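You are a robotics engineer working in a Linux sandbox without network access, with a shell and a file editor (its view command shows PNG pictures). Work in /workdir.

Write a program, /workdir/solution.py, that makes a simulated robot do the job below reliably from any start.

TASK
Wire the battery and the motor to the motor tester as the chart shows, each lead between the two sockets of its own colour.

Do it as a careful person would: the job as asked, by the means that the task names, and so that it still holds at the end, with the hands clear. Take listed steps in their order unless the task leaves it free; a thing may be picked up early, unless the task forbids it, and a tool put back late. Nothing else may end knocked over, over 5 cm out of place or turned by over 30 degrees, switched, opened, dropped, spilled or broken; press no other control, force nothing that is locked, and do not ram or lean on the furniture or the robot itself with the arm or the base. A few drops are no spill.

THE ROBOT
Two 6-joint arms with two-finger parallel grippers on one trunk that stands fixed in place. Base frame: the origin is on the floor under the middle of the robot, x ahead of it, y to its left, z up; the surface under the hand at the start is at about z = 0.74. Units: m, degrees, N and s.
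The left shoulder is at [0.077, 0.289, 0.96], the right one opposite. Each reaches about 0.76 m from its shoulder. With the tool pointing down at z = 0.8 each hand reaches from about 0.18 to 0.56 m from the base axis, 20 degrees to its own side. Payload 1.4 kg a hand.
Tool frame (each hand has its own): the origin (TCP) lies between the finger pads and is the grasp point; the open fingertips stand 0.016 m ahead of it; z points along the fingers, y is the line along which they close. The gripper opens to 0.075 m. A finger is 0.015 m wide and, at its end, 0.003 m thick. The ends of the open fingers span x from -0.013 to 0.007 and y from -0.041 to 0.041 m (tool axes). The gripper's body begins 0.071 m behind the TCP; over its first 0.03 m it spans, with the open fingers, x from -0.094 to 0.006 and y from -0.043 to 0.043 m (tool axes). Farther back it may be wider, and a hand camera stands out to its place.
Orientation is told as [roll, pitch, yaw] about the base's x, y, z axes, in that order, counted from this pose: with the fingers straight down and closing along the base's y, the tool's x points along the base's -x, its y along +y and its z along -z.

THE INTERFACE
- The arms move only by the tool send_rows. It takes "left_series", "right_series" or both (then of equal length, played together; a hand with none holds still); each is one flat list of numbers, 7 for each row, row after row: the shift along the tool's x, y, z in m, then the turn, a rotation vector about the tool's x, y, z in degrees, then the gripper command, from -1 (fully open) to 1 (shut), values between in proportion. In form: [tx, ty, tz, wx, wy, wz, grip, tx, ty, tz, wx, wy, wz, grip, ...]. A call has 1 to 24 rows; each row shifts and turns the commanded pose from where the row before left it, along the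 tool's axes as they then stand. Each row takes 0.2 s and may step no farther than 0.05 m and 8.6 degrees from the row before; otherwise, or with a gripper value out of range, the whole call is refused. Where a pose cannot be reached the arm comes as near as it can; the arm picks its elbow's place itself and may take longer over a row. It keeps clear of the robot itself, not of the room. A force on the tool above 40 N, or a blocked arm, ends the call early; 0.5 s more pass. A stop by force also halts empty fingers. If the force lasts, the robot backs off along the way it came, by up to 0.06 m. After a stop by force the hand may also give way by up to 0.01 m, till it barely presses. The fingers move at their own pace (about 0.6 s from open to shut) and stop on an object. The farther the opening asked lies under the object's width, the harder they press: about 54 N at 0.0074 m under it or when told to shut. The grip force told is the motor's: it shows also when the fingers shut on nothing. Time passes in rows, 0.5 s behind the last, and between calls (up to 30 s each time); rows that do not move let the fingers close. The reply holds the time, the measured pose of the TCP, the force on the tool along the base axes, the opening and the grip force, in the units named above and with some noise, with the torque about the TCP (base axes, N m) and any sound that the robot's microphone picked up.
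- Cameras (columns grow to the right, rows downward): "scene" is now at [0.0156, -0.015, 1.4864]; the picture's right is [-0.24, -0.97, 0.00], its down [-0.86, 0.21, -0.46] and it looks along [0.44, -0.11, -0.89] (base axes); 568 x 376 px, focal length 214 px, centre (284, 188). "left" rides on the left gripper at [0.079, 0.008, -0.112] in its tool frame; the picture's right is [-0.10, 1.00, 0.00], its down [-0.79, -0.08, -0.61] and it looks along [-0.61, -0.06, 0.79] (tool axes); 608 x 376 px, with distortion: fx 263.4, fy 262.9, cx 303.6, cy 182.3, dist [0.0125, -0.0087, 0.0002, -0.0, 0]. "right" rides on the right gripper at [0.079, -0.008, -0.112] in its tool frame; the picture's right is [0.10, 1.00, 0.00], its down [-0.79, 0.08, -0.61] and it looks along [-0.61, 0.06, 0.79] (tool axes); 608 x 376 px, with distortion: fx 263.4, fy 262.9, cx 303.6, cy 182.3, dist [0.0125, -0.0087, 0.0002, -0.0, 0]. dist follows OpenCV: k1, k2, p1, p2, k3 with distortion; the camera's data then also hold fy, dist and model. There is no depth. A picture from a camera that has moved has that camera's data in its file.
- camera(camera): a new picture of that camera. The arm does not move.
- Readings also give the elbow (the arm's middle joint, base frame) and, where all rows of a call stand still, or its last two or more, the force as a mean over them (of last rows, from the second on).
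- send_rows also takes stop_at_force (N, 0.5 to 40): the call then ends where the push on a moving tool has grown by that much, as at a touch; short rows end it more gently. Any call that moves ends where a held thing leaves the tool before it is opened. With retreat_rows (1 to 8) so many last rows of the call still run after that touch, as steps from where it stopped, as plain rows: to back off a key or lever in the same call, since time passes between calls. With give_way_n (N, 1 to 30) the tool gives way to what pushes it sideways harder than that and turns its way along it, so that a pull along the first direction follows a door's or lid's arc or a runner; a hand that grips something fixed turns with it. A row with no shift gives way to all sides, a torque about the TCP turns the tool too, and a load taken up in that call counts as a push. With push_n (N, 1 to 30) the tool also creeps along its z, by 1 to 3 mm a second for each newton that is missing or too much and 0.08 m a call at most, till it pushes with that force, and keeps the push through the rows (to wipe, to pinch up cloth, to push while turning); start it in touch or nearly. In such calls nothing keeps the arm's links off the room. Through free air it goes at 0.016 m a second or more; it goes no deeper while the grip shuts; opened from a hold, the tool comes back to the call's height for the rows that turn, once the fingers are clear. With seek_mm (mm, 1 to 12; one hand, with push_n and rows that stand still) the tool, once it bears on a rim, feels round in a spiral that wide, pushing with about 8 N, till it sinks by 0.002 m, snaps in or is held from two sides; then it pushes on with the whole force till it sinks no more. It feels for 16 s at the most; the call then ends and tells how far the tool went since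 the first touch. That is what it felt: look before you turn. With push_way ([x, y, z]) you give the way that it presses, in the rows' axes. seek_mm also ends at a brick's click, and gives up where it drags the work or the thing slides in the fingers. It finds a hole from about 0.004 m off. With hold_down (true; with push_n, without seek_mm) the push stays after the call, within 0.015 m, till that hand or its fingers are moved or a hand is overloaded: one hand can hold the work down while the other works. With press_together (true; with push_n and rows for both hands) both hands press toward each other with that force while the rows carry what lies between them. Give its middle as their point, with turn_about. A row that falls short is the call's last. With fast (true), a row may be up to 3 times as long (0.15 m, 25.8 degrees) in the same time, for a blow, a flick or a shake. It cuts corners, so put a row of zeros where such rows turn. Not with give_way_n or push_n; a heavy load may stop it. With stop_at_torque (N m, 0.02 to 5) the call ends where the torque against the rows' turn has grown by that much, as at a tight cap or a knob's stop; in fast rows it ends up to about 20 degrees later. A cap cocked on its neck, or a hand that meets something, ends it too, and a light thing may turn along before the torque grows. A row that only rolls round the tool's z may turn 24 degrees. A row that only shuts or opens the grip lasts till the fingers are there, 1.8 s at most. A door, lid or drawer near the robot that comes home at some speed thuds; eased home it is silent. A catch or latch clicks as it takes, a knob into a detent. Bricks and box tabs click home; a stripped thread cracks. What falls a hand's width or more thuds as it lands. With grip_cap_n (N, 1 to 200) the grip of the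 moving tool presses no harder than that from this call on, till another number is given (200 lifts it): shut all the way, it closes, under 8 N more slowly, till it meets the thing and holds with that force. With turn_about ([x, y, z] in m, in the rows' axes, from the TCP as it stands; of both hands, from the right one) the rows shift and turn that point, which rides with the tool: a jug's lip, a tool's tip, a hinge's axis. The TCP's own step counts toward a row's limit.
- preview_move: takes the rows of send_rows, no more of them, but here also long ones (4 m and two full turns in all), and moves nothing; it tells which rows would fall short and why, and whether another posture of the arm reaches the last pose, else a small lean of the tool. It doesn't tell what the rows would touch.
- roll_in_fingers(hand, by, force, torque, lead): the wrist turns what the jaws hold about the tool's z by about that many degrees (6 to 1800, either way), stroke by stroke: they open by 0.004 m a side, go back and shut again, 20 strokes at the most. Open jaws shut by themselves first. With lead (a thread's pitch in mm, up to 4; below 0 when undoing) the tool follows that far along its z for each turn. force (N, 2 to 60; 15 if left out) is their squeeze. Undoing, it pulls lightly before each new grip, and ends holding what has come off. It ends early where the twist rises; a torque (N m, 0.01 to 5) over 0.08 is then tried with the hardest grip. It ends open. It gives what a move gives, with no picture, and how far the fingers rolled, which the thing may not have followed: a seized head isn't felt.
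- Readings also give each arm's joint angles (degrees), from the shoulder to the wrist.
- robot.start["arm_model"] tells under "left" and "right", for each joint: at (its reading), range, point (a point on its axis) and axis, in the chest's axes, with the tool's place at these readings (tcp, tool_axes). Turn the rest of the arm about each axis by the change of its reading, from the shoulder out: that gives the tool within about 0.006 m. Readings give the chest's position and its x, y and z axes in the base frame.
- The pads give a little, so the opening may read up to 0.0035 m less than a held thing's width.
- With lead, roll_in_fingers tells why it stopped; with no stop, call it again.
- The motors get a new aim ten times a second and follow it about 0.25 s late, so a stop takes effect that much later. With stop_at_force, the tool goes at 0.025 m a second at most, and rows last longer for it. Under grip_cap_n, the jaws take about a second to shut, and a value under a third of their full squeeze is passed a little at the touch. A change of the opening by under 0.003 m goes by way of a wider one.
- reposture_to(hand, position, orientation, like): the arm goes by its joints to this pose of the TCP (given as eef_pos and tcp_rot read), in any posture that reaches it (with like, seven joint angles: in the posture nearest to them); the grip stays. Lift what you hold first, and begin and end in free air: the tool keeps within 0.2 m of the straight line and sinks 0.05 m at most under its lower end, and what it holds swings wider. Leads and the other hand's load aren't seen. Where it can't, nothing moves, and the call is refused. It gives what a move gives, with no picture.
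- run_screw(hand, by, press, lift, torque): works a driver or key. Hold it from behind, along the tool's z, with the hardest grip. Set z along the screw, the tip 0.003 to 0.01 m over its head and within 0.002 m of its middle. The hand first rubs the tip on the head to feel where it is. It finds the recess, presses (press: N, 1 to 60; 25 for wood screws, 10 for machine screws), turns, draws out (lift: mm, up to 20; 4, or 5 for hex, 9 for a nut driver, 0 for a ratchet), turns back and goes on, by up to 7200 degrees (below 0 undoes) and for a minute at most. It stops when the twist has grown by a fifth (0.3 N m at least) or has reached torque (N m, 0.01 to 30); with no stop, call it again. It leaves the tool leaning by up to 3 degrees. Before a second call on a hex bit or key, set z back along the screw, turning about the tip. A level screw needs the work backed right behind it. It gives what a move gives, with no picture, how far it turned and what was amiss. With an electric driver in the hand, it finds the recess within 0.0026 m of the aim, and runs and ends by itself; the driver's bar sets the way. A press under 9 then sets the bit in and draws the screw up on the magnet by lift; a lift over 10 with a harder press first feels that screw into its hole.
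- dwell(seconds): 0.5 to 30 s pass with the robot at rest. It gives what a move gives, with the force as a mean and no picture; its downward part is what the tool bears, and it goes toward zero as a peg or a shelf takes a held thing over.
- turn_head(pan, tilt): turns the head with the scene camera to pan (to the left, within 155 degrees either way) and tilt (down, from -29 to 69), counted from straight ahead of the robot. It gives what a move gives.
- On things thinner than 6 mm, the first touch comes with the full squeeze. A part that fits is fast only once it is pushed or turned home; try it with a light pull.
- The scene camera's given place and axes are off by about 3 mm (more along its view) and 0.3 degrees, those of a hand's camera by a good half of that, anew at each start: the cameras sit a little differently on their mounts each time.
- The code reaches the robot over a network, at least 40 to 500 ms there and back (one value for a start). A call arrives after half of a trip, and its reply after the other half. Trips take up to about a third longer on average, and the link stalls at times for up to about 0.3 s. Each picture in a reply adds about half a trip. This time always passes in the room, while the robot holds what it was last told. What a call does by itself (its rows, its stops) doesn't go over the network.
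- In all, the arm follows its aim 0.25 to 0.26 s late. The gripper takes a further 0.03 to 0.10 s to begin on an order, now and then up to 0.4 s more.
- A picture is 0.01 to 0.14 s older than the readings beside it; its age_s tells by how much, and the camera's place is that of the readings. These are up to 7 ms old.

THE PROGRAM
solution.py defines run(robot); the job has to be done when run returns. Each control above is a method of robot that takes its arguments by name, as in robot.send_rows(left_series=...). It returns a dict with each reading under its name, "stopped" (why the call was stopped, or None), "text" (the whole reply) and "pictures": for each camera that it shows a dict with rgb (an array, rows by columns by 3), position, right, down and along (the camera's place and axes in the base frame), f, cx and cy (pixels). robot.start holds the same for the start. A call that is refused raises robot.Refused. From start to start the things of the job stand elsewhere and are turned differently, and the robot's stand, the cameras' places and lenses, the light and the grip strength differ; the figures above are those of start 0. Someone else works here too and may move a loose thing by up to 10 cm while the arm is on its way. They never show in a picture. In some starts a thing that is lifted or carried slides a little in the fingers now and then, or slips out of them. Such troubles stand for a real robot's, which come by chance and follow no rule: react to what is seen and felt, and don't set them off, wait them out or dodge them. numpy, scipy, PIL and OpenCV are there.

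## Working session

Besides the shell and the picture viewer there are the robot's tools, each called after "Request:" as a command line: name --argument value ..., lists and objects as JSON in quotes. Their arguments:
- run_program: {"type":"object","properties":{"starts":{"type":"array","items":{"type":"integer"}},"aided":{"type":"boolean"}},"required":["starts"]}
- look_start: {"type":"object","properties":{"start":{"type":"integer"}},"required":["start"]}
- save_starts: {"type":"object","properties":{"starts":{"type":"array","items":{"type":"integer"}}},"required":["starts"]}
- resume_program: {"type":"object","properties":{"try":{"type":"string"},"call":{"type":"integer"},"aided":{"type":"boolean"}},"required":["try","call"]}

Start 0 reads:
time_s: 0.0
left_eef_pos: [0.3214, 0.0908, 0.9737]
left_tcp_rot: [-0.5, -0.1, -0.3]
left_force: [0.1, 0.2, -0.1]
left_moment: [0.03, 0.02, 0.01]
left_grip_width: 0.0749
left_gripper_force: 0.1
left_joint angles: [34.3, 21.5, 0.0, 80.4, 77.8, 89.6, 34.0]
left_elbow: [0.159, 0.235, 1.2061]
right_eef_pos: [0.3389, -0.2033, 0.9732]
right_tcp_rot: [0.4, -0.3, 0.2]
right_force: [0.3, -0.2, -0.2]
right_moment: [0.01, -0.01, 0.03]
right_grip_width: 0.0748
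right_gripper_force: 0.1
right_joint angles: [16.6, 13.9, 0.0, 90.4, 75.3, 89.7, 16.3]
right_elbow: [0.1425, -0.2735, 1.2158]
chest position: [-0.0002, -0.0001, 0.96]
chest axes: [[1.0, 0.0, 0.0], [0.0, 1.0, 0.0], [0.0, 0.0, 1.0]]
head pan, tilt: [-13.7, 62.8]
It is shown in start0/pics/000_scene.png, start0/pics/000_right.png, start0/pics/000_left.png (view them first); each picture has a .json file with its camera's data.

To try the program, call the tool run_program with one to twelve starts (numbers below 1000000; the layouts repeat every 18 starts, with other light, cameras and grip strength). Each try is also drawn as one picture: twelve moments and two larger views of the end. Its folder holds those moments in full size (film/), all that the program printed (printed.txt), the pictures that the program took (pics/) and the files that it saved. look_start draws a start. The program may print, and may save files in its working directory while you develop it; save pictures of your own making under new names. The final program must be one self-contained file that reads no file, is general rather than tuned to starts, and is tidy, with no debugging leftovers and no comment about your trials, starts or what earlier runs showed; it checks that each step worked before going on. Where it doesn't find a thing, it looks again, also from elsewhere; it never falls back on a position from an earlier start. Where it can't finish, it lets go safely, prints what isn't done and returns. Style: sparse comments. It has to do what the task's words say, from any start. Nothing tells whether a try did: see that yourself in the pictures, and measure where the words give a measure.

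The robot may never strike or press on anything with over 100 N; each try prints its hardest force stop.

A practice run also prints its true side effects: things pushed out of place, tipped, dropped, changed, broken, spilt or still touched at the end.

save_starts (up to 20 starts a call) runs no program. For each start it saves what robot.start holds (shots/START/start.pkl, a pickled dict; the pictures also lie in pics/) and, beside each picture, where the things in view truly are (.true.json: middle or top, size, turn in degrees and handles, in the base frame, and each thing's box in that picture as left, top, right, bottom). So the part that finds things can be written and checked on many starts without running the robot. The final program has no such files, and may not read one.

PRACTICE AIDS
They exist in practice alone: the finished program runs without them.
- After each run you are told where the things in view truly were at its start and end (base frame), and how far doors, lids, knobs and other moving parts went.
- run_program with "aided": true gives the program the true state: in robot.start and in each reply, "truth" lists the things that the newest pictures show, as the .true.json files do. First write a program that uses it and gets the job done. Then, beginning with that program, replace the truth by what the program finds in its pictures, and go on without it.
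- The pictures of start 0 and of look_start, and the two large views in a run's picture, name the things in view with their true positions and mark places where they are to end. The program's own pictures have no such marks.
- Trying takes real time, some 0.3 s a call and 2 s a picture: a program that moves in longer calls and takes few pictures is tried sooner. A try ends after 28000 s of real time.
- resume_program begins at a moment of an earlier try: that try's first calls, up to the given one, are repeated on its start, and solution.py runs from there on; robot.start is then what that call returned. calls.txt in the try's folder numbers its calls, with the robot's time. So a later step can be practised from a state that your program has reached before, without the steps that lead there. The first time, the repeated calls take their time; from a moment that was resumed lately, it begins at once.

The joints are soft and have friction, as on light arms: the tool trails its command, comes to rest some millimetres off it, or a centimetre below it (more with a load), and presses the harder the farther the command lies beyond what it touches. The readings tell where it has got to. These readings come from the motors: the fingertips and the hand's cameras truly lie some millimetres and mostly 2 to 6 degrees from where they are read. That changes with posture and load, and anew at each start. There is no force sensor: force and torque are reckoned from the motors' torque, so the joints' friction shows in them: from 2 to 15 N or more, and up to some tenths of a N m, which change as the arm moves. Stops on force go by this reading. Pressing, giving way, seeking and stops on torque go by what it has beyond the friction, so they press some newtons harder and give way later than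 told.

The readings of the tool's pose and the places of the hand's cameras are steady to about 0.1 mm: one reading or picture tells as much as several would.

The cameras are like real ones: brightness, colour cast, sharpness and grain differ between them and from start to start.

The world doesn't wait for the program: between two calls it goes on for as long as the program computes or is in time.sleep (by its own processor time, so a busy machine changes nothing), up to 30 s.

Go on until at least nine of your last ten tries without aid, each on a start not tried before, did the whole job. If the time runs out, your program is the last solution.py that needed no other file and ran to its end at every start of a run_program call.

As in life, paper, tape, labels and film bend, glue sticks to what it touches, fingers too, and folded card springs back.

```bash
cd /workdir; ls -laR . | head -50; cat start0/pics/*.json; nproc; free -g; python3 -c "import numpy, scipy, cv2, PIL; print(numpy.__version__, scipy.__version__, cv2.__version__, PIL.__version__)"; python3 --version; pip list 2>/dev/null | head -50
```

```text
.:
total 16
drwxr-xr-x  4 agent agent 4096 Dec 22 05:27 .
drwxr-xr-x 22 root  root  4096 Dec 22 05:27 ..
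drwxr-xr-x  2 agent agent 4096 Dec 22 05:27 pics
drwxr-xr-x  3 agent agent 4096 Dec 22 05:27 start0

./pics:
total 8
drwxr-xr-x 2 agent agent 4096 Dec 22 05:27 .
drwxr-xr-x 4 agent agent 4096 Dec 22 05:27 ..

./start0:
total 12
drwxr-xr-x 3 agent agent 4096 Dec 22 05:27 .
drwxr-xr-x 4 agent agent 4096 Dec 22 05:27 ..
drwxr-xr-x 2 agent agent 4096 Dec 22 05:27 pics

./start0/pics:
total 940
drwxr-xr-x 2 agent agent   4096 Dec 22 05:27 .
drwxr-xr-x 3 agent agent   4096 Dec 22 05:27 ..
-rw-r--r-- 1 agent agent    276 Jan  1  1970 000_left.json
-rw-r--r-- 1 agent agent 294459 Jan  1  1970 000_left.png
-rw-r--r-- 1 agent agent    275 Jan  1  1970 000_right.json
-rw-r--r-- 1 agent agent 320021 Jan  1  1970 000_right.png
-rw-r--r-- 1 agent agent    196 Jan  1  1970 000_scene.json
-rw-r--r-- 1 agent agent 319550 Jan  1  1970 000_scene.png
{"position": [0.2417, 0.0995, 1.0847], "right": [0.1026, 0.9947, -0.0093], "down": [0.7852, -0.0753, 0.6146], "along": [0.6107, -0.0704, -0.7888], "f": 263.4, "cx": 303.6, "cy": 182.3, "fy": 262.9, "dist": [0.0125, -0.0087, 0.0002, -0.0, 0], "model": "radial", "age_s": 0.042}{"position": [0.2598, -0.2116, 1.0853], "right": [-0.1016, 0.9948, 0.0054], "down": [0.7833, 0.0766, 0.6168], "along": [0.6133, 0.0668, -0.7871], "f": 263.4, "cx": 303.6, "cy": 182.3, "fy": 262.9, "dist": [0.0125, -0.0087, 0.0002, -0.0, 0], "model": "radial", "age_s": 0.035}{"position": [0.0156, -0.015, 1.4864], "right": [-0.2361, -0.9717, 0.0], "down": [-0.8642, 0.21, -0.4572], "along": [0.4443, -0.1079, -0.8894], "f": 214.5, "cx": 284.0, "cy": 188.0, "age_s": 0.04}2
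               total        used        free      shared  buff/cache   available
Mem:               3           0           3           0           0           3
Swap:              0           0           0
2.3.5 1.16.1 4.12.0 12.3.0
Python 3.13.15
```

View /workdir/start0/pics/000_scene.png

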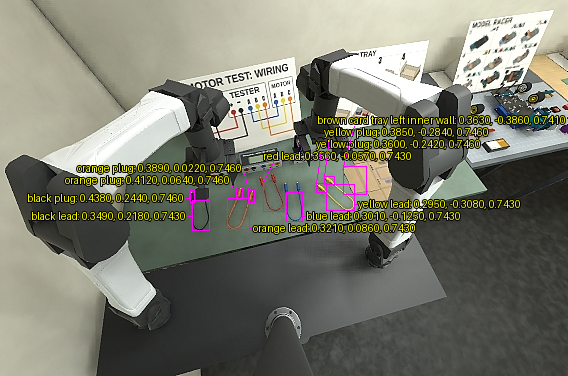

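View /workdir/start0/pics/000_right.png

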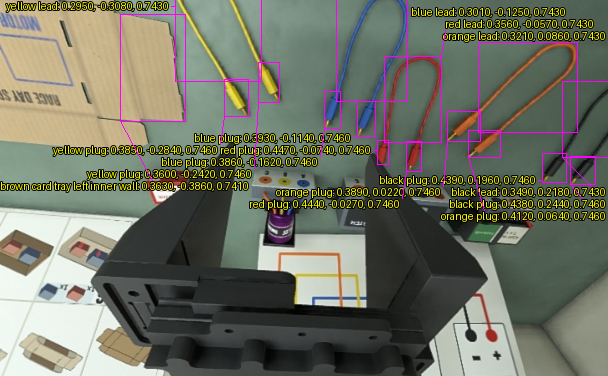

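View /workdir/start0/pics/000_left.png

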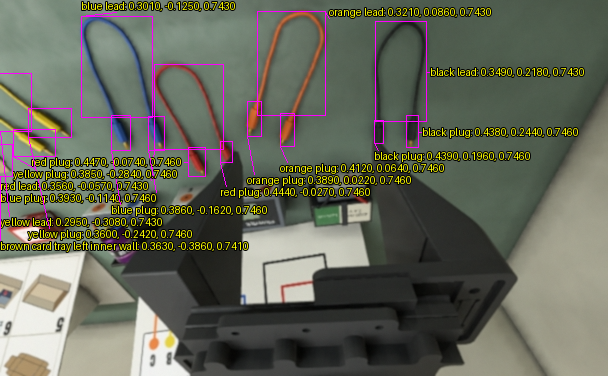

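Request:
save_starts --starts '[0,1,2,3,4,5,6,7,8,9,10,11,12,13,14,15,16,17]'

```text
shots/0: start.pkl, pics/000_scene.true.json, pics/000_right.true.json, pics/000_left.true.json
shots/1: start.pkl, pics/000_scene.true.json, pics/000_right.true.json, pics/000_left.true.json
shots/2: start.pkl, pics/000_scene.true.json, pics/000_right.true.json, pics/000_left.true.json
shots/3: start.pkl, pics/000_scene.true.json, pics/000_right.true.json, pics/000_left.true.json
shots/4: start.pkl, pics/000_scene.true.json, pics/000_right.true.json, pics/000_left.true.json
shots/5: start.pkl, pics/000_scene.true.json, pics/000_right.true.json, pics/000_left.true.json
shots/6: start.pkl, pics/000_scene.true.json, pics/000_right.true.json, pics/000_left.true.json
shots/7: start.pkl, pics/000_scene.true.json, pics/000_right.true.json, pics/000_left.true.json
shots/8: start.pkl, pics/000_scene.true.json, pics/000_right.true.json, pics/000_left.true.json
shots/9: start.pkl, pics/000_scene.true.json, pics/000_right.true.json, pics/000_left.true.json
shots/10: start.pkl, pics/000_scene.true.json, pics/000_right.true.json, pics/000_left.true.json
shots/11: start.pkl, pics/000_scene.true.json, pics/000_right.true.json, pics/000_left.true.json
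shots/12: start.pkl, pics/000_scene.true.json, pics/000_right.true.json, pics/000_left.true.json
shots/13: start.pkl, pics/000_scene.true.json, pics/000_right.true.json, pics/000_left.true.json
shots/14: start.pkl, pics/000_scene.true.json, pics/000_right.true.json, pics/000_left.true.json
shots/15: start.pkl, pics/000_scene.true.json, pics/000_right.true.json, pics/000_left.true.json
shots/16: start.pkl, pics/000_scene.true.json, pics/000_right.true.json, pics/000_left.true.json
shots/17: start.pkl, pics/000_scene.true.json, pics/000_right.true.json, pics/000_left.true.json
```

Request:
look_start --start 1

```text
time_s: 0.0
left_eef_pos: [0.2877, 0.1722, 1.0311]
left_tcp_rot: [-0.8, -0.8, -0.3]
left_force: [-1.2, 0.9, -0.8]
left_moment: [-0.01, -0.07, 0.01]
left_grip_width: 0.0751
left_gripper_force: 0.1
left_joint angles: [25.0, 6.3, 0.0, 86.2, 86.5, 89.6, 24.7]
left_elbow: [0.1033, 0.2787, 1.2192]
right_eef_pos: [0.3182, -0.1056, 0.9733]
right_tcp_rot: [0.0, -0.4, 0.4]
right_force: [0.1, 0.1, 0.6]
right_moment: [0.08, 0.01, -0.03]
right_grip_width: 0.0751
right_gripper_force: 0.0
right_joint angles: [32.9, 19.0, 0.0, 83.8, 76.9, 90.2, 32.5]
right_elbow: [0.1519, -0.2414, 1.2123]
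chest position: [-0.0001, 0.0, 0.96]
chest axes: [[1.0, 0.0004, 0.0], [-0.0004, 1.0, 0.0], [0.0, 0.0, 1.0]]
head pan, tilt: [12.9, 62.2]
pictures: runs/002_start1/pics/000_scene.png, runs/002_start1/pics/000_right.png, runs/002_start1/pics/000_left.png
```

```bash
cd /workdir; cat shots/0/pics/000_scene.true.json; echo; cat shots/0/pics/000_right.true.json; echo; python3 -c "
import pickle
s=pickle.load(open('shots/0/start.pkl','rb'))
for k,v in s.items():
    if k=='pictures':
        for c,p in v.items(): print(c,{a:(b if a!='rgb' else b.shape) for a,b in p.items()})
    else: print(k,repr(v))
"
```

```text
{"time_s": 0.0, "things": [{"name": "black lead", "centre": [0.349, 0.218, 0.743], "corners": [[0.305, 0.237, 0.742], [0.302, 0.207, 0.742], [0.411, 0.195, 0.746], [0.41, 0.243, 0.746]], "top_z": 0.746, "box": [192, 200, 209, 230]}, {"name": "black plug", "centre": [0.438, 0.244, 0.746], "size": [0.012, 0.012, 0.042], "yaw": -89.0, "tilt": 90, "foot_top_z": [0.74, 0.752], "box": [190, 190, 194, 202]}, {"name": "black plug", "centre": [0.439, 0.196, 0.746], "size": [0.012, 0.012, 0.042], "yaw": -89.0, "tilt": 90, "foot_top_z": [0.74, 0.752]}, {"name": "orange lead", "centre": [0.321, 0.086, 0.743], "corners": [[0.275, 0.089, 0.742], [0.364, 0.035, 0.746], [0.387, 0.078, 0.746], [0.292, 0.125, 0.742]], "top_z": 0.746, "box": [227, 198, 249, 229]}, {"name": "orange plug", "centre": [0.412, 0.064, 0.746], "size": [0.012, 0.012, 0.042], "yaw": -118.0, "tilt": 90, "foot_top_z": [0.74, 0.752], "box": [236, 187, 242, 199]}, {"name": "orange plug", "centre": [0.389, 0.022, 0.746], "size": [0.012, 0.012, 0.042], "yaw": -118.0, "tilt": 90, "foot_top_z": [0.74, 0.752], "box": [248, 190, 254, 202]}, {"name": "red lead", "centre": [0.356, -0.057, 0.743], "corners": [[0.312, -0.042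, 0.742], [0.318, -0.083, 0.742], [0.419, -0.076, 0.746], [0.416, -0.029, 0.746]], "top_z": 0.746, "box": [263, 183, 283, 211]}, {"name": "red plug", "centre": [0.444, -0.027, 0.746], "size": [0.012, 0.012, 0.042], "yaw": -86.0, "tilt": 90, "foot_top_z": [0.74, 0.752]}, {"name": "red plug", "centre": [0.447, -0.074, 0.746], "size": [0.012, 0.012, 0.042], "yaw": -86.0, "tilt": 90, "foot_top_z": [0.74, 0.752]}, {"name": "blue lead", "centre": [0.301, -0.125, 0.743], "corners": [[0.254, -0.133, 0.742], [0.359, -0.158, 0.746], [0.366, -0.11, 0.746], [0.262, -0.101, 0.742]], "top_z": 0.746, "box": [286, 192, 302, 221]}, {"name": "blue plug", "centre": [0.393, -0.114, 0.746], "size": [0.012, 0.012, 0.042], "yaw": -98.0, "tilt": 90, "foot_top_z": [0.74, 0.752]}, {"name": "blue plug", "centre": [0.386, -0.162, 0.746], "size": [0.012, 0.012, 0.042], "yaw": -98.0, "tilt": 90, "foot_top_z": [0.74, 0.752]}, {"name": "yellow lead", "centre": [0.295, -0.308, 0.743], "corners": [[0.246, -0.313, 0.742], [0.268, -0.346, 0.742], [0.36, -0.298, 0.746], [0.336, -0.257, 0.746]], "top_z": 0.746, "box": [326, 184, 354, 210]}, {"name": "yellow plug", "centre": [0.36, -0.242, 0.746], "size": [0.012, 0.012, 0.042], "yaw": -59.0, "tilt": 90, "foot_top_z": [0.74, 0.752], "box": [316, 183, 326, 192]}, {"name": "yellow plug", "centre": [0.385, -0.284, 0.746], "size": [0.012, 0.012, 0.042], "yaw": -59.0, "tilt": 90, "foot_top_z": [0.74, 0.752], "box": [324, 176, 334, 184]}, {"name": "brown card tray left inner wall", "centre": [0.363, -0.386, 0.741], "handles": [[0.363, -0.368, 0.741]], "moves": "turns", "axis": [1.0, 0.0, 0.0], "pivot": [0.363, -0.412, 0.741], "now": 0.0, "shut_open": [90.0, 0.0], "box": [343, 166, 366, 194]}]}
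{"time_s": 0.0, "things": [{"name": "black lead", "centre": [0.349, 0.218, 0.743], "corners": [[0.305, 0.237, 0.742], [0.302, 0.207, 0.742], [0.411, 0.195, 0.746], [0.41, 0.243, 0.746]], "top_z": 0.746, "box": [562, 81, 620, 157]}, {"name": "black plug", "centre": [0.438, 0.244, 0.746], "size": [0.012, 0.012, 0.042], "yaw": -89.0, "tilt": 90, "foot_top_z": [0.74, 0.752], "box": [570, 156, 595, 184]}, {"name": "black plug", "centre": [0.439, 0.196, 0.746], "size": [0.012, 0.012, 0.042], "yaw": -89.0, "tilt": 90, "foot_top_z": [0.74, 0.752], "box": [542, 153, 566, 182]}, {"name": "orange lead", "centre": [0.321, 0.086, 0.743], "corners": [[0.275, 0.089, 0.742], [0.364, 0.035, 0.746], [0.387, 0.078, 0.746], [0.292, 0.125, 0.742]], "top_z": 0.746, "box": [478, 42, 577, 132]}, {"name": "orange plug", "centre": [0.412, 0.064, 0.746], "size": [0.012, 0.012, 0.042], "yaw": -118.0, "tilt": 90, "foot_top_z": [0.74, 0.752], "box": [468, 130, 500, 157]}, {"name": "orange plug", "centre": [0.389, 0.022, 0.746], "size": [0.012, 0.012, 0.042], "yaw": -118.0, "tilt": 90, "foot_top_z": [0.74, 0.752], "box": [447, 111, 480, 141]}, {"name": "red lead", "centre": [0.356, -0.057, 0.743], "corners": [[0.312, -0.042, 0.742], [0.318, -0.083, 0.742], [0.419, -0.076, 0.746], [0.416, -0.029, 0.746]], "top_z": 0.746, "box": [384, 56, 441, 142]}, {"name": "red plug", "centre": [0.444, -0.027, 0.746], "size": [0.012, 0.012, 0.042], "yaw": -86.0, "tilt": 90, "foot_top_z": [0.74, 0.752], "box": [406, 141, 421, 171]}, {"name": "red plug", "centre": [0.447, -0.074, 0.746], "size": [0.012, 0.012, 0.042], "yaw": -86.0, "tilt": 90, "foot_top_z": [0.74, 0.752], "box": [377, 140, 388, 164]}, {"name": "blue lead", "centre": [0.301, -0.125, 0.743], "corners": [[0.254, -0.133, 0.742], [0.359, -0.158, 0.746], [0.366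, -0.11, 0.746], [0.262, -0.101, 0.742]], "top_z": 0.746, "box": [336, -8, 407, 101]}, {"name": "blue plug", "centre": [0.393, -0.114, 0.746], "size": [0.012, 0.012, 0.042], "yaw": -98.0, "tilt": 90, "foot_top_z": [0.74, 0.752], "box": [357, 101, 375, 136]}, {"name": "blue plug", "centre": [0.386, -0.162, 0.746], "size": [0.012, 0.012, 0.042], "yaw": -98.0, "tilt": 90, "foot_top_z": [0.74, 0.752], "box": [324, 91, 340, 128]}, {"name": "yellow lead", "centre": [0.295, -0.308, 0.743], "corners": [[0.246, -0.313, 0.742], [0.268, -0.346, 0.742], [0.36, -0.298, 0.746], [0.336, -0.257, 0.746]], "top_z": 0.746, "box": [175, -15, 261, 81]}, {"name": "yellow plug", "centre": [0.36, -0.242, 0.746], "size": [0.012, 0.012, 0.042], "yaw": -59.0, "tilt": 90, "foot_top_z": [0.74, 0.752], "box": [258, 62, 279, 102]}, {"name": "yellow plug", "centre": [0.385, -0.284, 0.746], "size": [0.012, 0.012, 0.042], "yaw": -59.0, "tilt": 90, "foot_top_z": [0.74, 0.752], "box": [224, 79, 248, 116]}, {"name": "brown card tray left inner wall", "centre": [0.363, -0.386, 0.741], "handles": [[0.363, -0.368, 0.741]], "moves": "turns", "axis": [1.0, 0.0, 0.0], "pivot": [0.363, -0.412, 0.741], "now": 0.0, "shut_open": [90.0, 0.0], "box": [120, 14, 185, 121]}]}
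stopped None
text 'time_s: 0.0\nleft_eef_pos: [0.3214, 0.0908, 0.9737]\nleft_tcp_rot: [-0.5, -0.1, -0.3]\nleft_force: [0.1, 0.2, -0.1]\nleft_moment: [0.03, 0.02, 0.01]\nleft_grip_width: 0.0749\nleft_gripper_force: 0.1\nleft_joint angles: [34.3, 21.5, 0.0, 80.4, 77.8, 89.6, 34.0]\nleft_elbow: [0.159, 0.235, 1.2061]\nright_eef_pos: [0.3389, -0.2033, 0.9732]\nright_tcp_rot: [0.4, -0.3, 0.2]\nright_force: [0.3, -0.2, -0.2]\nright_moment: [0.01, -0.01, 0.03]\nright_grip_width: 0.0748\nright_gripper_force: 0.1\nright_joint angles: [16.6, 13.9, 0.0, 90.4, 75.3, 89.7, 16.3]\nright_elbow: [0.1425, -0.2735, 1.2158]\nchest position: [-0.0002, -0.0001, 0.96]\nchest axes: [[1.0, 0.0, 0.0], [0.0, 1.0, 0.0], [0.0, 0.0, 1.0]]\nhead pan, tilt: [-13.7, 62.8]'
time_s 0.0
left_eef_pos [0.3214, 0.0908, 0.9737]
left_tcp_rot [-0.5, -0.1, -0.3]
left_force [0.1, 0.2, -0.1]
left_moment [0.03, 0.02, 0.01]
left_grip_width 0.0749
left_gripper_force 0.1
left_joint angles [34.3, 21.5, 0.0, 80.4, 77.8, 89.6, 34.0]
left_elbow [0.159, 0.235, 1.2061]
right_eef_pos [0.3389, -0.2033, 0.9732]
right_tcp_rot [0.4, -0.3, 0.2]
right_force [0.3, -0.2, -0.2]
right_moment [0.01, -0.01, 0.03]
right_grip_width 0.0748
right_gripper_force 0.1
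right_joint angles [16.6, 13.9, 0.0, 90.4, 75.3, 89.7, 16.3]
right_elbow [0.1425, -0.2735, 1.2158]
chest position [-0.0002, -0.0001, 0.96]
chest axes [[1.0, 0.0, 0.0], [0.0, 1.0, 0.0], [0.0, 0.0, 1.0]]
head pan, tilt [-13.7, 62.8]
scene {'position': array([ 0.0156, -0.015 ,  1.4864]), 'right': array([-0.2361, -0.9717,  0.    ]), 'down': array([-0.8642,  0.21  , -0.4572]), 'along': array([ 0.4443, -0.1079, -0.8894]), 'f': 214.5, 'cx': 284.0, 'cy': 188.0, 'age_s': 0.04, 'rgb': (376, 568, 3)}
right {'position': array([ 0.2598, -0.2116,  1.0853]), 'right': array([-0.1016,  0.9948,  0.0054]), 'down': array([0.7833, 0.0766, 0.6168]), 'along': array([ 0.6133,  0.0668, -0.7871]), 'f': 263.4, 'cx': 303.6, 'cy': 182.3, 'fy': 262.9, 'dist': array([ 0.0125, -0.0087,  0.0002, -0.    ,  0.    ]), 'model': 'radial', 'age_s': 0.035, 'rgb': (376, 608, 3)}
left {'position': array([0.2417, 0.0995, 1.0847]), 'right': array([ 0.1026,  0.9947, -0.0093]), 'down': array([ 0.7852, -0.0753,  0.6146]), 'along': array([ 0.6107, -0.0704, -0.7888]), 'f': 263.4, 'cx': 303.6, 'cy': 182.3, 'fy': 262.9, 'dist': array([ 0.0125, -0.0087,  0.0002, -0.    ,  0.    ]), 'model': 'radial', 'age_s': 0.042, 'rgb': (376, 608, 3)}
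arm_model {'left': {'at': [34.3, 21.49, 0.0, 80.4, 77.78, 89.61, 34.0], 'range': [[-148.0, 173.0], [-88.0, 118.0], [0.0, 0.0], [2.0, 175.0], [-88.0, 88.0], [2.0, 178.0], [-118.0, 118.0]], 'point': [[0.06, 0.3, -0.0409], [0.0765, 0.2887, 0.0], [0.0765, 0.2887, 0.0], [0.1564, 0.2342, 0.2457], [0.3647, 0.0922, 0.2539], [0.3977, 0.0697, 0.1801], [0.3651, 0.0916, 0.1446]], 'axis': [[0.0, 0.0, -1.0], [0.5635, 0.8261, 0.0], [0.0, 0.0, 0.0], [0.5635, 0.8261, 0.0], [0.5635, 0.8261, 0.0], [0.8261, -0.5635, 0.0059], [-0.001, 0.009, 1.0]], 'slides': [False, False, False, False, False, False, False], 'tcp': [0.3212, 0.0907, 0.0136], 'tool_axes': [[-1.0, 0.0053, -0.001], [0.0053, 0.9999, -0.009], [0.001, -0.009, -1.0]]}, 'right': {'at': [16.55, 13.94, 0.0, 90.39, 75.32, 89.7, 16.32], 'range': [[-148.0, 173.0], [-88.0, 118.0], [0.0, 0.0], [2.0, 175.0], [-88.0, 88.0], [2.0, 178.0], [-118.0, 118.0]], 'point': [[0.06, -0.3, -0.0409], [0.0792, -0.2943, 0.0], [0.0792, -0.2943, 0.0], [0.1401, -0.2762, 0.2562], [0.3819, -0.2043, 0.2537], [0.4202, -0.1929, 0.1799], [0.3825, -0.204, 0.1444]], 'axis': [[0.0, 0.0, 1.0], [-0.2849, 0.9586, 0.0], [0.0, 0.0, 0.0], [-0.2849, 0.9586, 0.0], [-0.2849, 0.9586, 0.0], [-0.9585, -0.2849, -0.0061], [0.0043, 0.0068, -1.0]], 'slides': [False, False, False, False, False, False, False], 'tcp': [0.3391, -0.2032, 0.0132], 'tool_axes': [[-1.0, -0.0041, -0.0044], [-0.0041, 1.0, 0.0068], [0.0043, 0.0068, -1.0]]}}
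```

View /workdir/runs/002_start1/pics/000_scene.png

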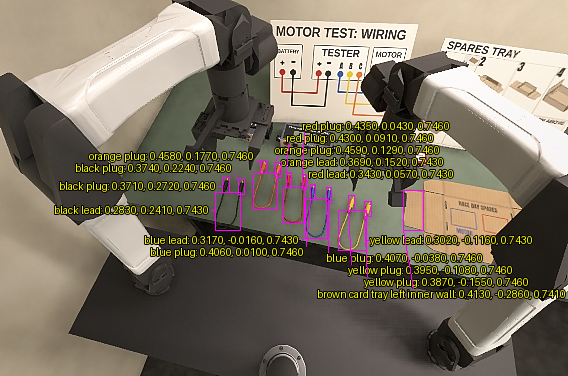

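```bash
cd /workdir; mkdir -p v; cat > mont.py <<'E'
import sys,cv2,numpy as np
def mont(files,out,cols=3,scale=1.0,crop=None):
    ims=[]
    for f in files:
        im=cv2.imread(f) if isinstance(f,str) else f
        if crop: im=im[crop[1]:crop[3],crop[0]:crop[2]]
        if scale!=1: im=cv2.resize(im,None,fx=scale,fy=scale,interpolation=cv2.INTER_CUBIC)
        ims.append(im)
    h=max(i.shape[0] for i in ims);w=max(i.shape[1] for i in ims)
    rows=(len(ims)+cols-1)//cols
    M=np.zeros((rows*h,cols*w,3),np.uint8)
    for k,i in enumerate(ims):
        M[k//cols*h:k//cols*h+i.shape[0],k%cols*w:k%cols*w+i.shape[1]]=i
    cv2.imwrite(out,M)
if __name__=='__main__':
    mont(sys.argv[4:],sys.argv[1],int(sys.argv[2]),float(sys.argv[3]))
E
python3 -c "
from mont import *
mont([f'shots/{i}/pics/000_scene.png' for i in range(9)],'v/a.png')
mont([f'shots/{i}/pics/000_scene.png' for i in range(9,18)],'v/b.png')
"
python3 - <<'E'
import json,glob
names=set()
for i in range(18):
    T={}
    for c in ['scene','left','right']:
        for t in json.load(open(f'/workdir/shots/{i}/pics/000_{c}.true.json'))['things']:
            T[(t['name'],tuple(t.get('centre',[])))]=t
            names.add(t['name'])
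    print(i,' '.join(f"{k[0].split()[0][:3]}({k[1][0]:.2f},{k[1][1]:.2f},{t['yaw']+90:.0f})" for k,t in T.items() if 'plug' in k[0]), set(t['foot_top_z'][0] for k,t in T.items() if 'plug' in k[0]))
print(names)
E
```

```text
0 bla(0.44,0.24,1) bla(0.44,0.20,1) ora(0.41,0.06,-28) ora(0.39,0.02,-28) red(0.44,-0.03,4) red(0.45,-0.07,4) blu(0.39,-0.11,-8) blu(0.39,-0.16,-8) yel(0.36,-0.24,31) yel(0.39,-0.28,31) {0.74}
1 bla(0.37,0.27,4) bla(0.37,0.22,4) ora(0.46,0.18,1) ora(0.46,0.13,1) red(0.43,0.09,6) red(0.43,0.04,6) blu(0.41,0.01,2) blu(0.41,-0.04,2) yel(0.40,-0.11,-10) yel(0.39,-0.15,-10) {0.74}
2 bla(0.41,0.14,32) bla(0.43,0.10,32) ora(0.32,-0.04,7) ora(0.32,-0.08,7) red(0.42,-0.04,11) red(0.43,-0.09,11) blu(0.35,-0.16,-31) blu(0.33,-0.20,-31) yel(0.42,-0.13,14) yel(0.43,-0.18,14) {0.74}
3 bla(0.31,0.20,-10) bla(0.30,0.16,-10) ora(0.42,0.11,4) ora(0.42,0.06,4) red(0.34,0.05,31) red(0.36,0.00,30) blu(0.45,-0.01,-16) blu(0.43,-0.06,-15) yel(0.42,-0.12,-34) yel(0.40,-0.16,-34) {0.74}
4 bla(0.32,0.21,-5) bla(0.32,0.16,-5) ora(0.45,0.16,-25) ora(0.43,0.12,-25) red(0.35,0.08,-3) red(0.35,0.04,-4) blu(0.43,0.07,-23) blu(0.41,0.03,-23) yel(0.33,-0.10,0) yel(0.33,-0.15,0) {0.74, 0.739}
5 bla(0.38,0.38,-17) bla(0.36,0.33,-17) ora(0.36,0.22,-7) ora(0.36,0.17,-7) red(0.32,0.13,-9) red(0.32,0.08,-9) blu(0.32,0.04,-9) blu(0.31,-0.01,-9) yel(0.33,-0.06,-12) yel(0.32,-0.11,-12) {0.74}
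6 bla(0.47,0.30,-36) bla(0.44,0.26,-36) ora(0.47,0.18,28) ora(0.50,0.14,28) red(0.41,0.08,-18) red(0.39,0.03,-18) blu(0.48,0.03,24) blu(0.49,-0.02,27) yel(0.48,-0.11,211) yel(0.48,-0.14,172) {0.74, 0.739}
7 bla(0.42,0.17,7) bla(0.43,0.12,7) ora(0.37,0.09,19) ora(0.38,0.07,32) red(0.41,-0.02,-25) red(0.39,-0.06,-26) blu(0.43,-0.10,-7) blu(0.42,-0.15,-7) yel(0.32,-0.13,-3) yel(0.32,-0.18,-3) {0.74, 0.739}
8 bla(0.31,0.26,-13) bla(0.30,0.21,-13) ora(0.39,0.17,5) ora(0.39,0.12,5) red(0.33,0.16,-5) red(0.32,0.11,-5) blu(0.34,0.05,-2) blu(0.34,-0.00,-2) yel(0.35,-0.07,7) yel(0.35,-0.12,7) {0.74}
9 bla(0.56,0.36,-10) bla(0.55,0.31,-10) ora(0.43,0.20,35) ora(0.46,0.16,34) red(0.45,0.11,-12) red(0.43,0.06,-15) blu(0.50,0.03,-17) blu(0.48,-0.01,-17) yel(0.49,-0.14,-32) yel(0.47,-0.18,-32) {0.74}
10 bla(0.36,0.14,0) bla(0.36,0.09,0) ora(0.38,0.04,12) ora(0.39,-0.01,11) red(0.33,-0.04,-3) red(0.33,-0.09,-4) blu(0.36,-0.13,-13) blu(0.35,-0.18,-13) yel(0.39,-0.25,-34) yel(0.36,-0.29,-34) {0.74}
11 bla(0.42,0.34,-25) bla(0.40,0.30,-25) ora(0.37,0.21,8) ora(0.37,0.17,8) red(0.42,0.12,-10) red(0.41,0.07,-10) blu(0.44,0.03,-7) blu(0.43,-0.02,-7) yel(0.39,-0.09,18) yel(0.40,-0.13,18) {0.74}
12 bla(0.35,0.14,-35) bla(0.33,0.10,-35) ora(0.36,0.04,-21) ora(0.34,-0.00,-21) red(0.42,-0.05,-22) red(0.41,-0.10,-22) blu(0.38,-0.17,2) blu(0.38,-0.22,2) yel(0.41,-0.26,8) yel(0.41,-0.31,8) {0.74}
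13 bla(0.33,0.14,31) bla(0.35,0.10,31) ora(0.35,0.03,-7) ora(0.34,-0.02,-8) red(0.41,-0.07,7) red(0.42,-0.12,7) blu(0.39,-0.17,1) blu(0.39,-0.22,1) yel(0.30,-0.24,28) yel(0.32,-0.29,28) {0.74, 0.739}
14 bla(0.33,0.13,-2) bla(0.33,0.08,-2) ora(0.38,0.03,27) ora(0.40,-0.01,28) red(0.38,-0.07,-23) red(0.37,-0.12,-23) blu(0.42,-0.14,13) blu(0.44,-0.19,13) yel(0.36,-0.25,14) yel(0.38,-0.29,14) {0.74, 0.739}
15 bla(0.34,0.26,31) bla(0.36,0.22,31) ora(0.44,0.19,-6) ora(0.44,0.18,11) red(0.43,0.07,13) red(0.44,0.03,13) blu(0.33,0.06,-5) blu(0.33,0.01,-5) yel(0.34,-0.04,-17) yel(0.32,-0.09,-17) {0.74}
16 bla(0.40,0.21,6) bla(0.40,0.16,6) ora(0.37,0.12,-6) ora(0.36,0.08,-6) red(0.29,0.02,16) red(0.31,-0.02,16) blu(0.38,-0.05,-21) blu(0.36,-0.10,-21) yel(0.39,-0.21,18) yel(0.40,-0.26,18) {0.74}
17 bla(0.40,0.27,31) bla(0.43,0.23,30) ora(0.36,0.16,-37) ora(0.33,0.12,-38) red(0.43,0.07,-15) red(0.42,0.03,-15) blu(0.35,-0.02,18) blu(0.37,-0.07,18) yel(0.44,-0.11,13) yel(0.45,-0.16,13) {0.74, 0.739}
{'black plug', 'brown card tray left inner wall', 'red lead', 'red plug', 'yellow plug', 'blue plug', 'blue lead', 'orange plug', 'yellow lead', 'brown card tray front wall', 'black lead', 'orange lead'}
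```

View /workdir/v/a.png

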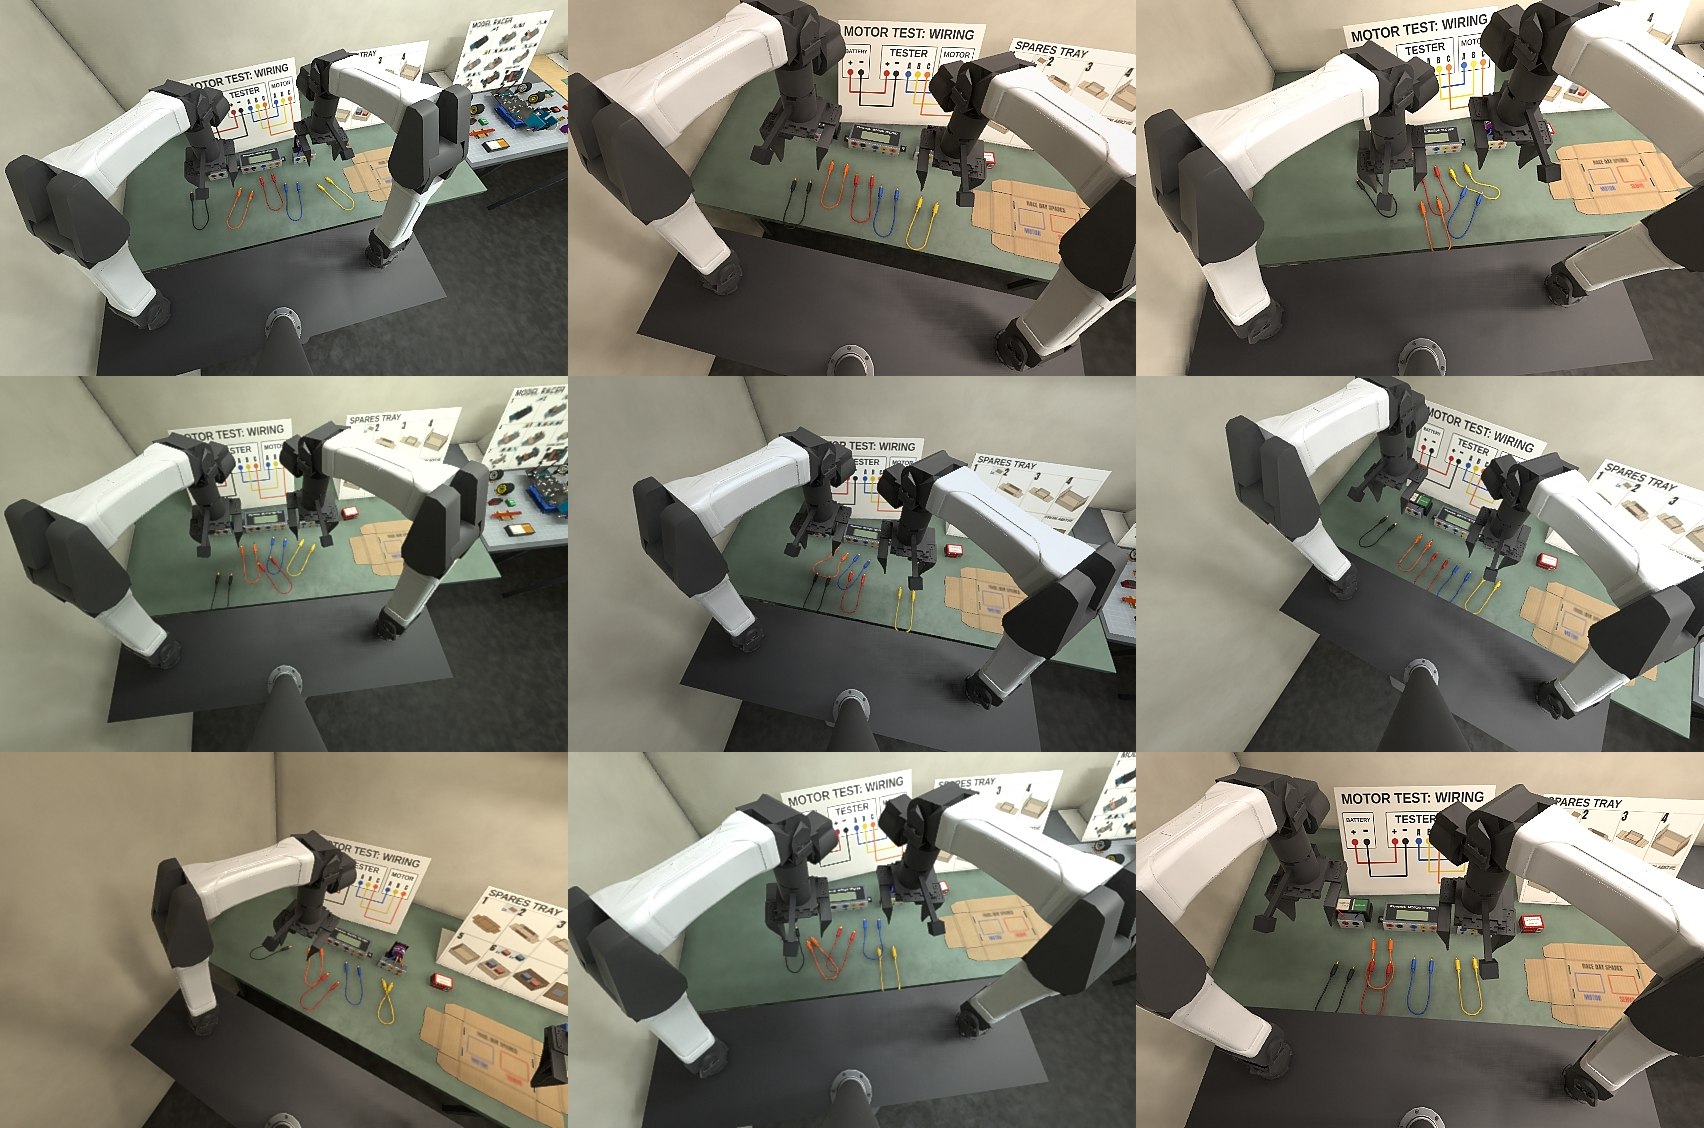

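View /workdir/v/b.png

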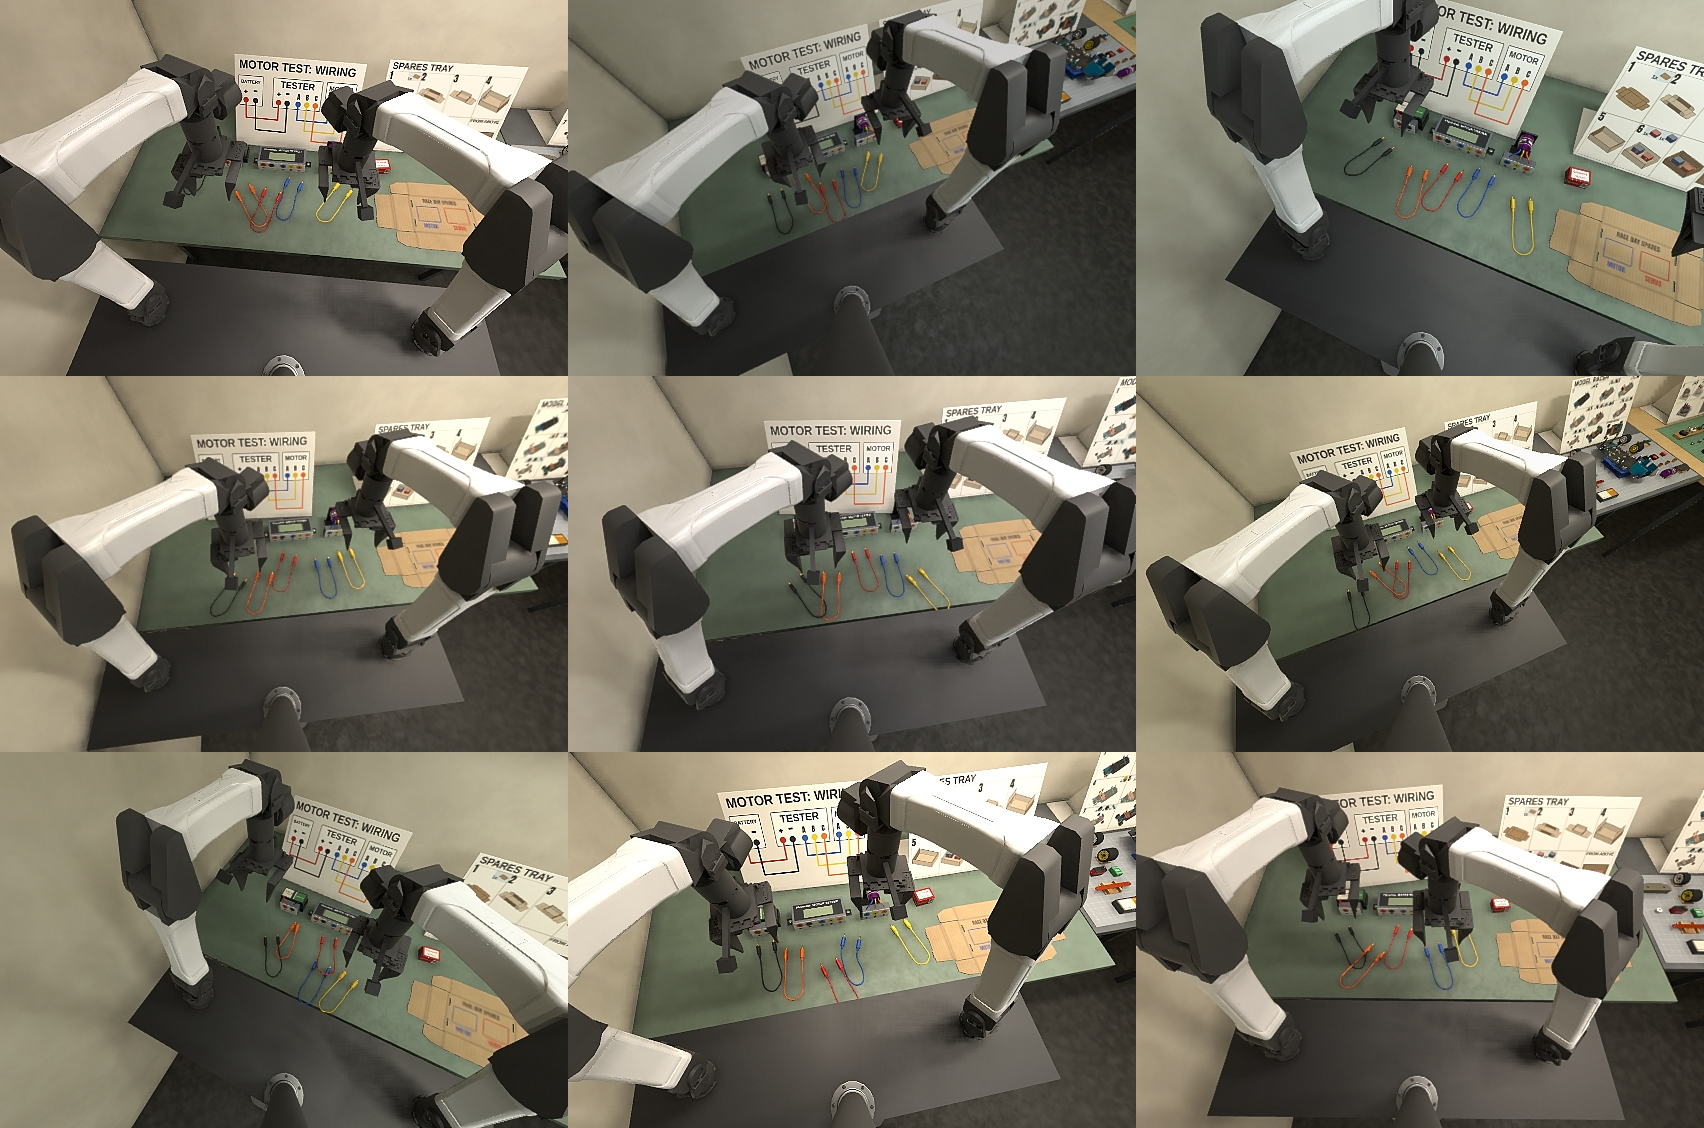

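```bash
cd /workdir; python3 -c "
from mont import *
mont([f'shots/{i}/pics/000_{c}.png' for i in [1,6,7,9] for c in ['left','right']],'v/a.png',2,1.4)
"
```

```text
(no output)
```

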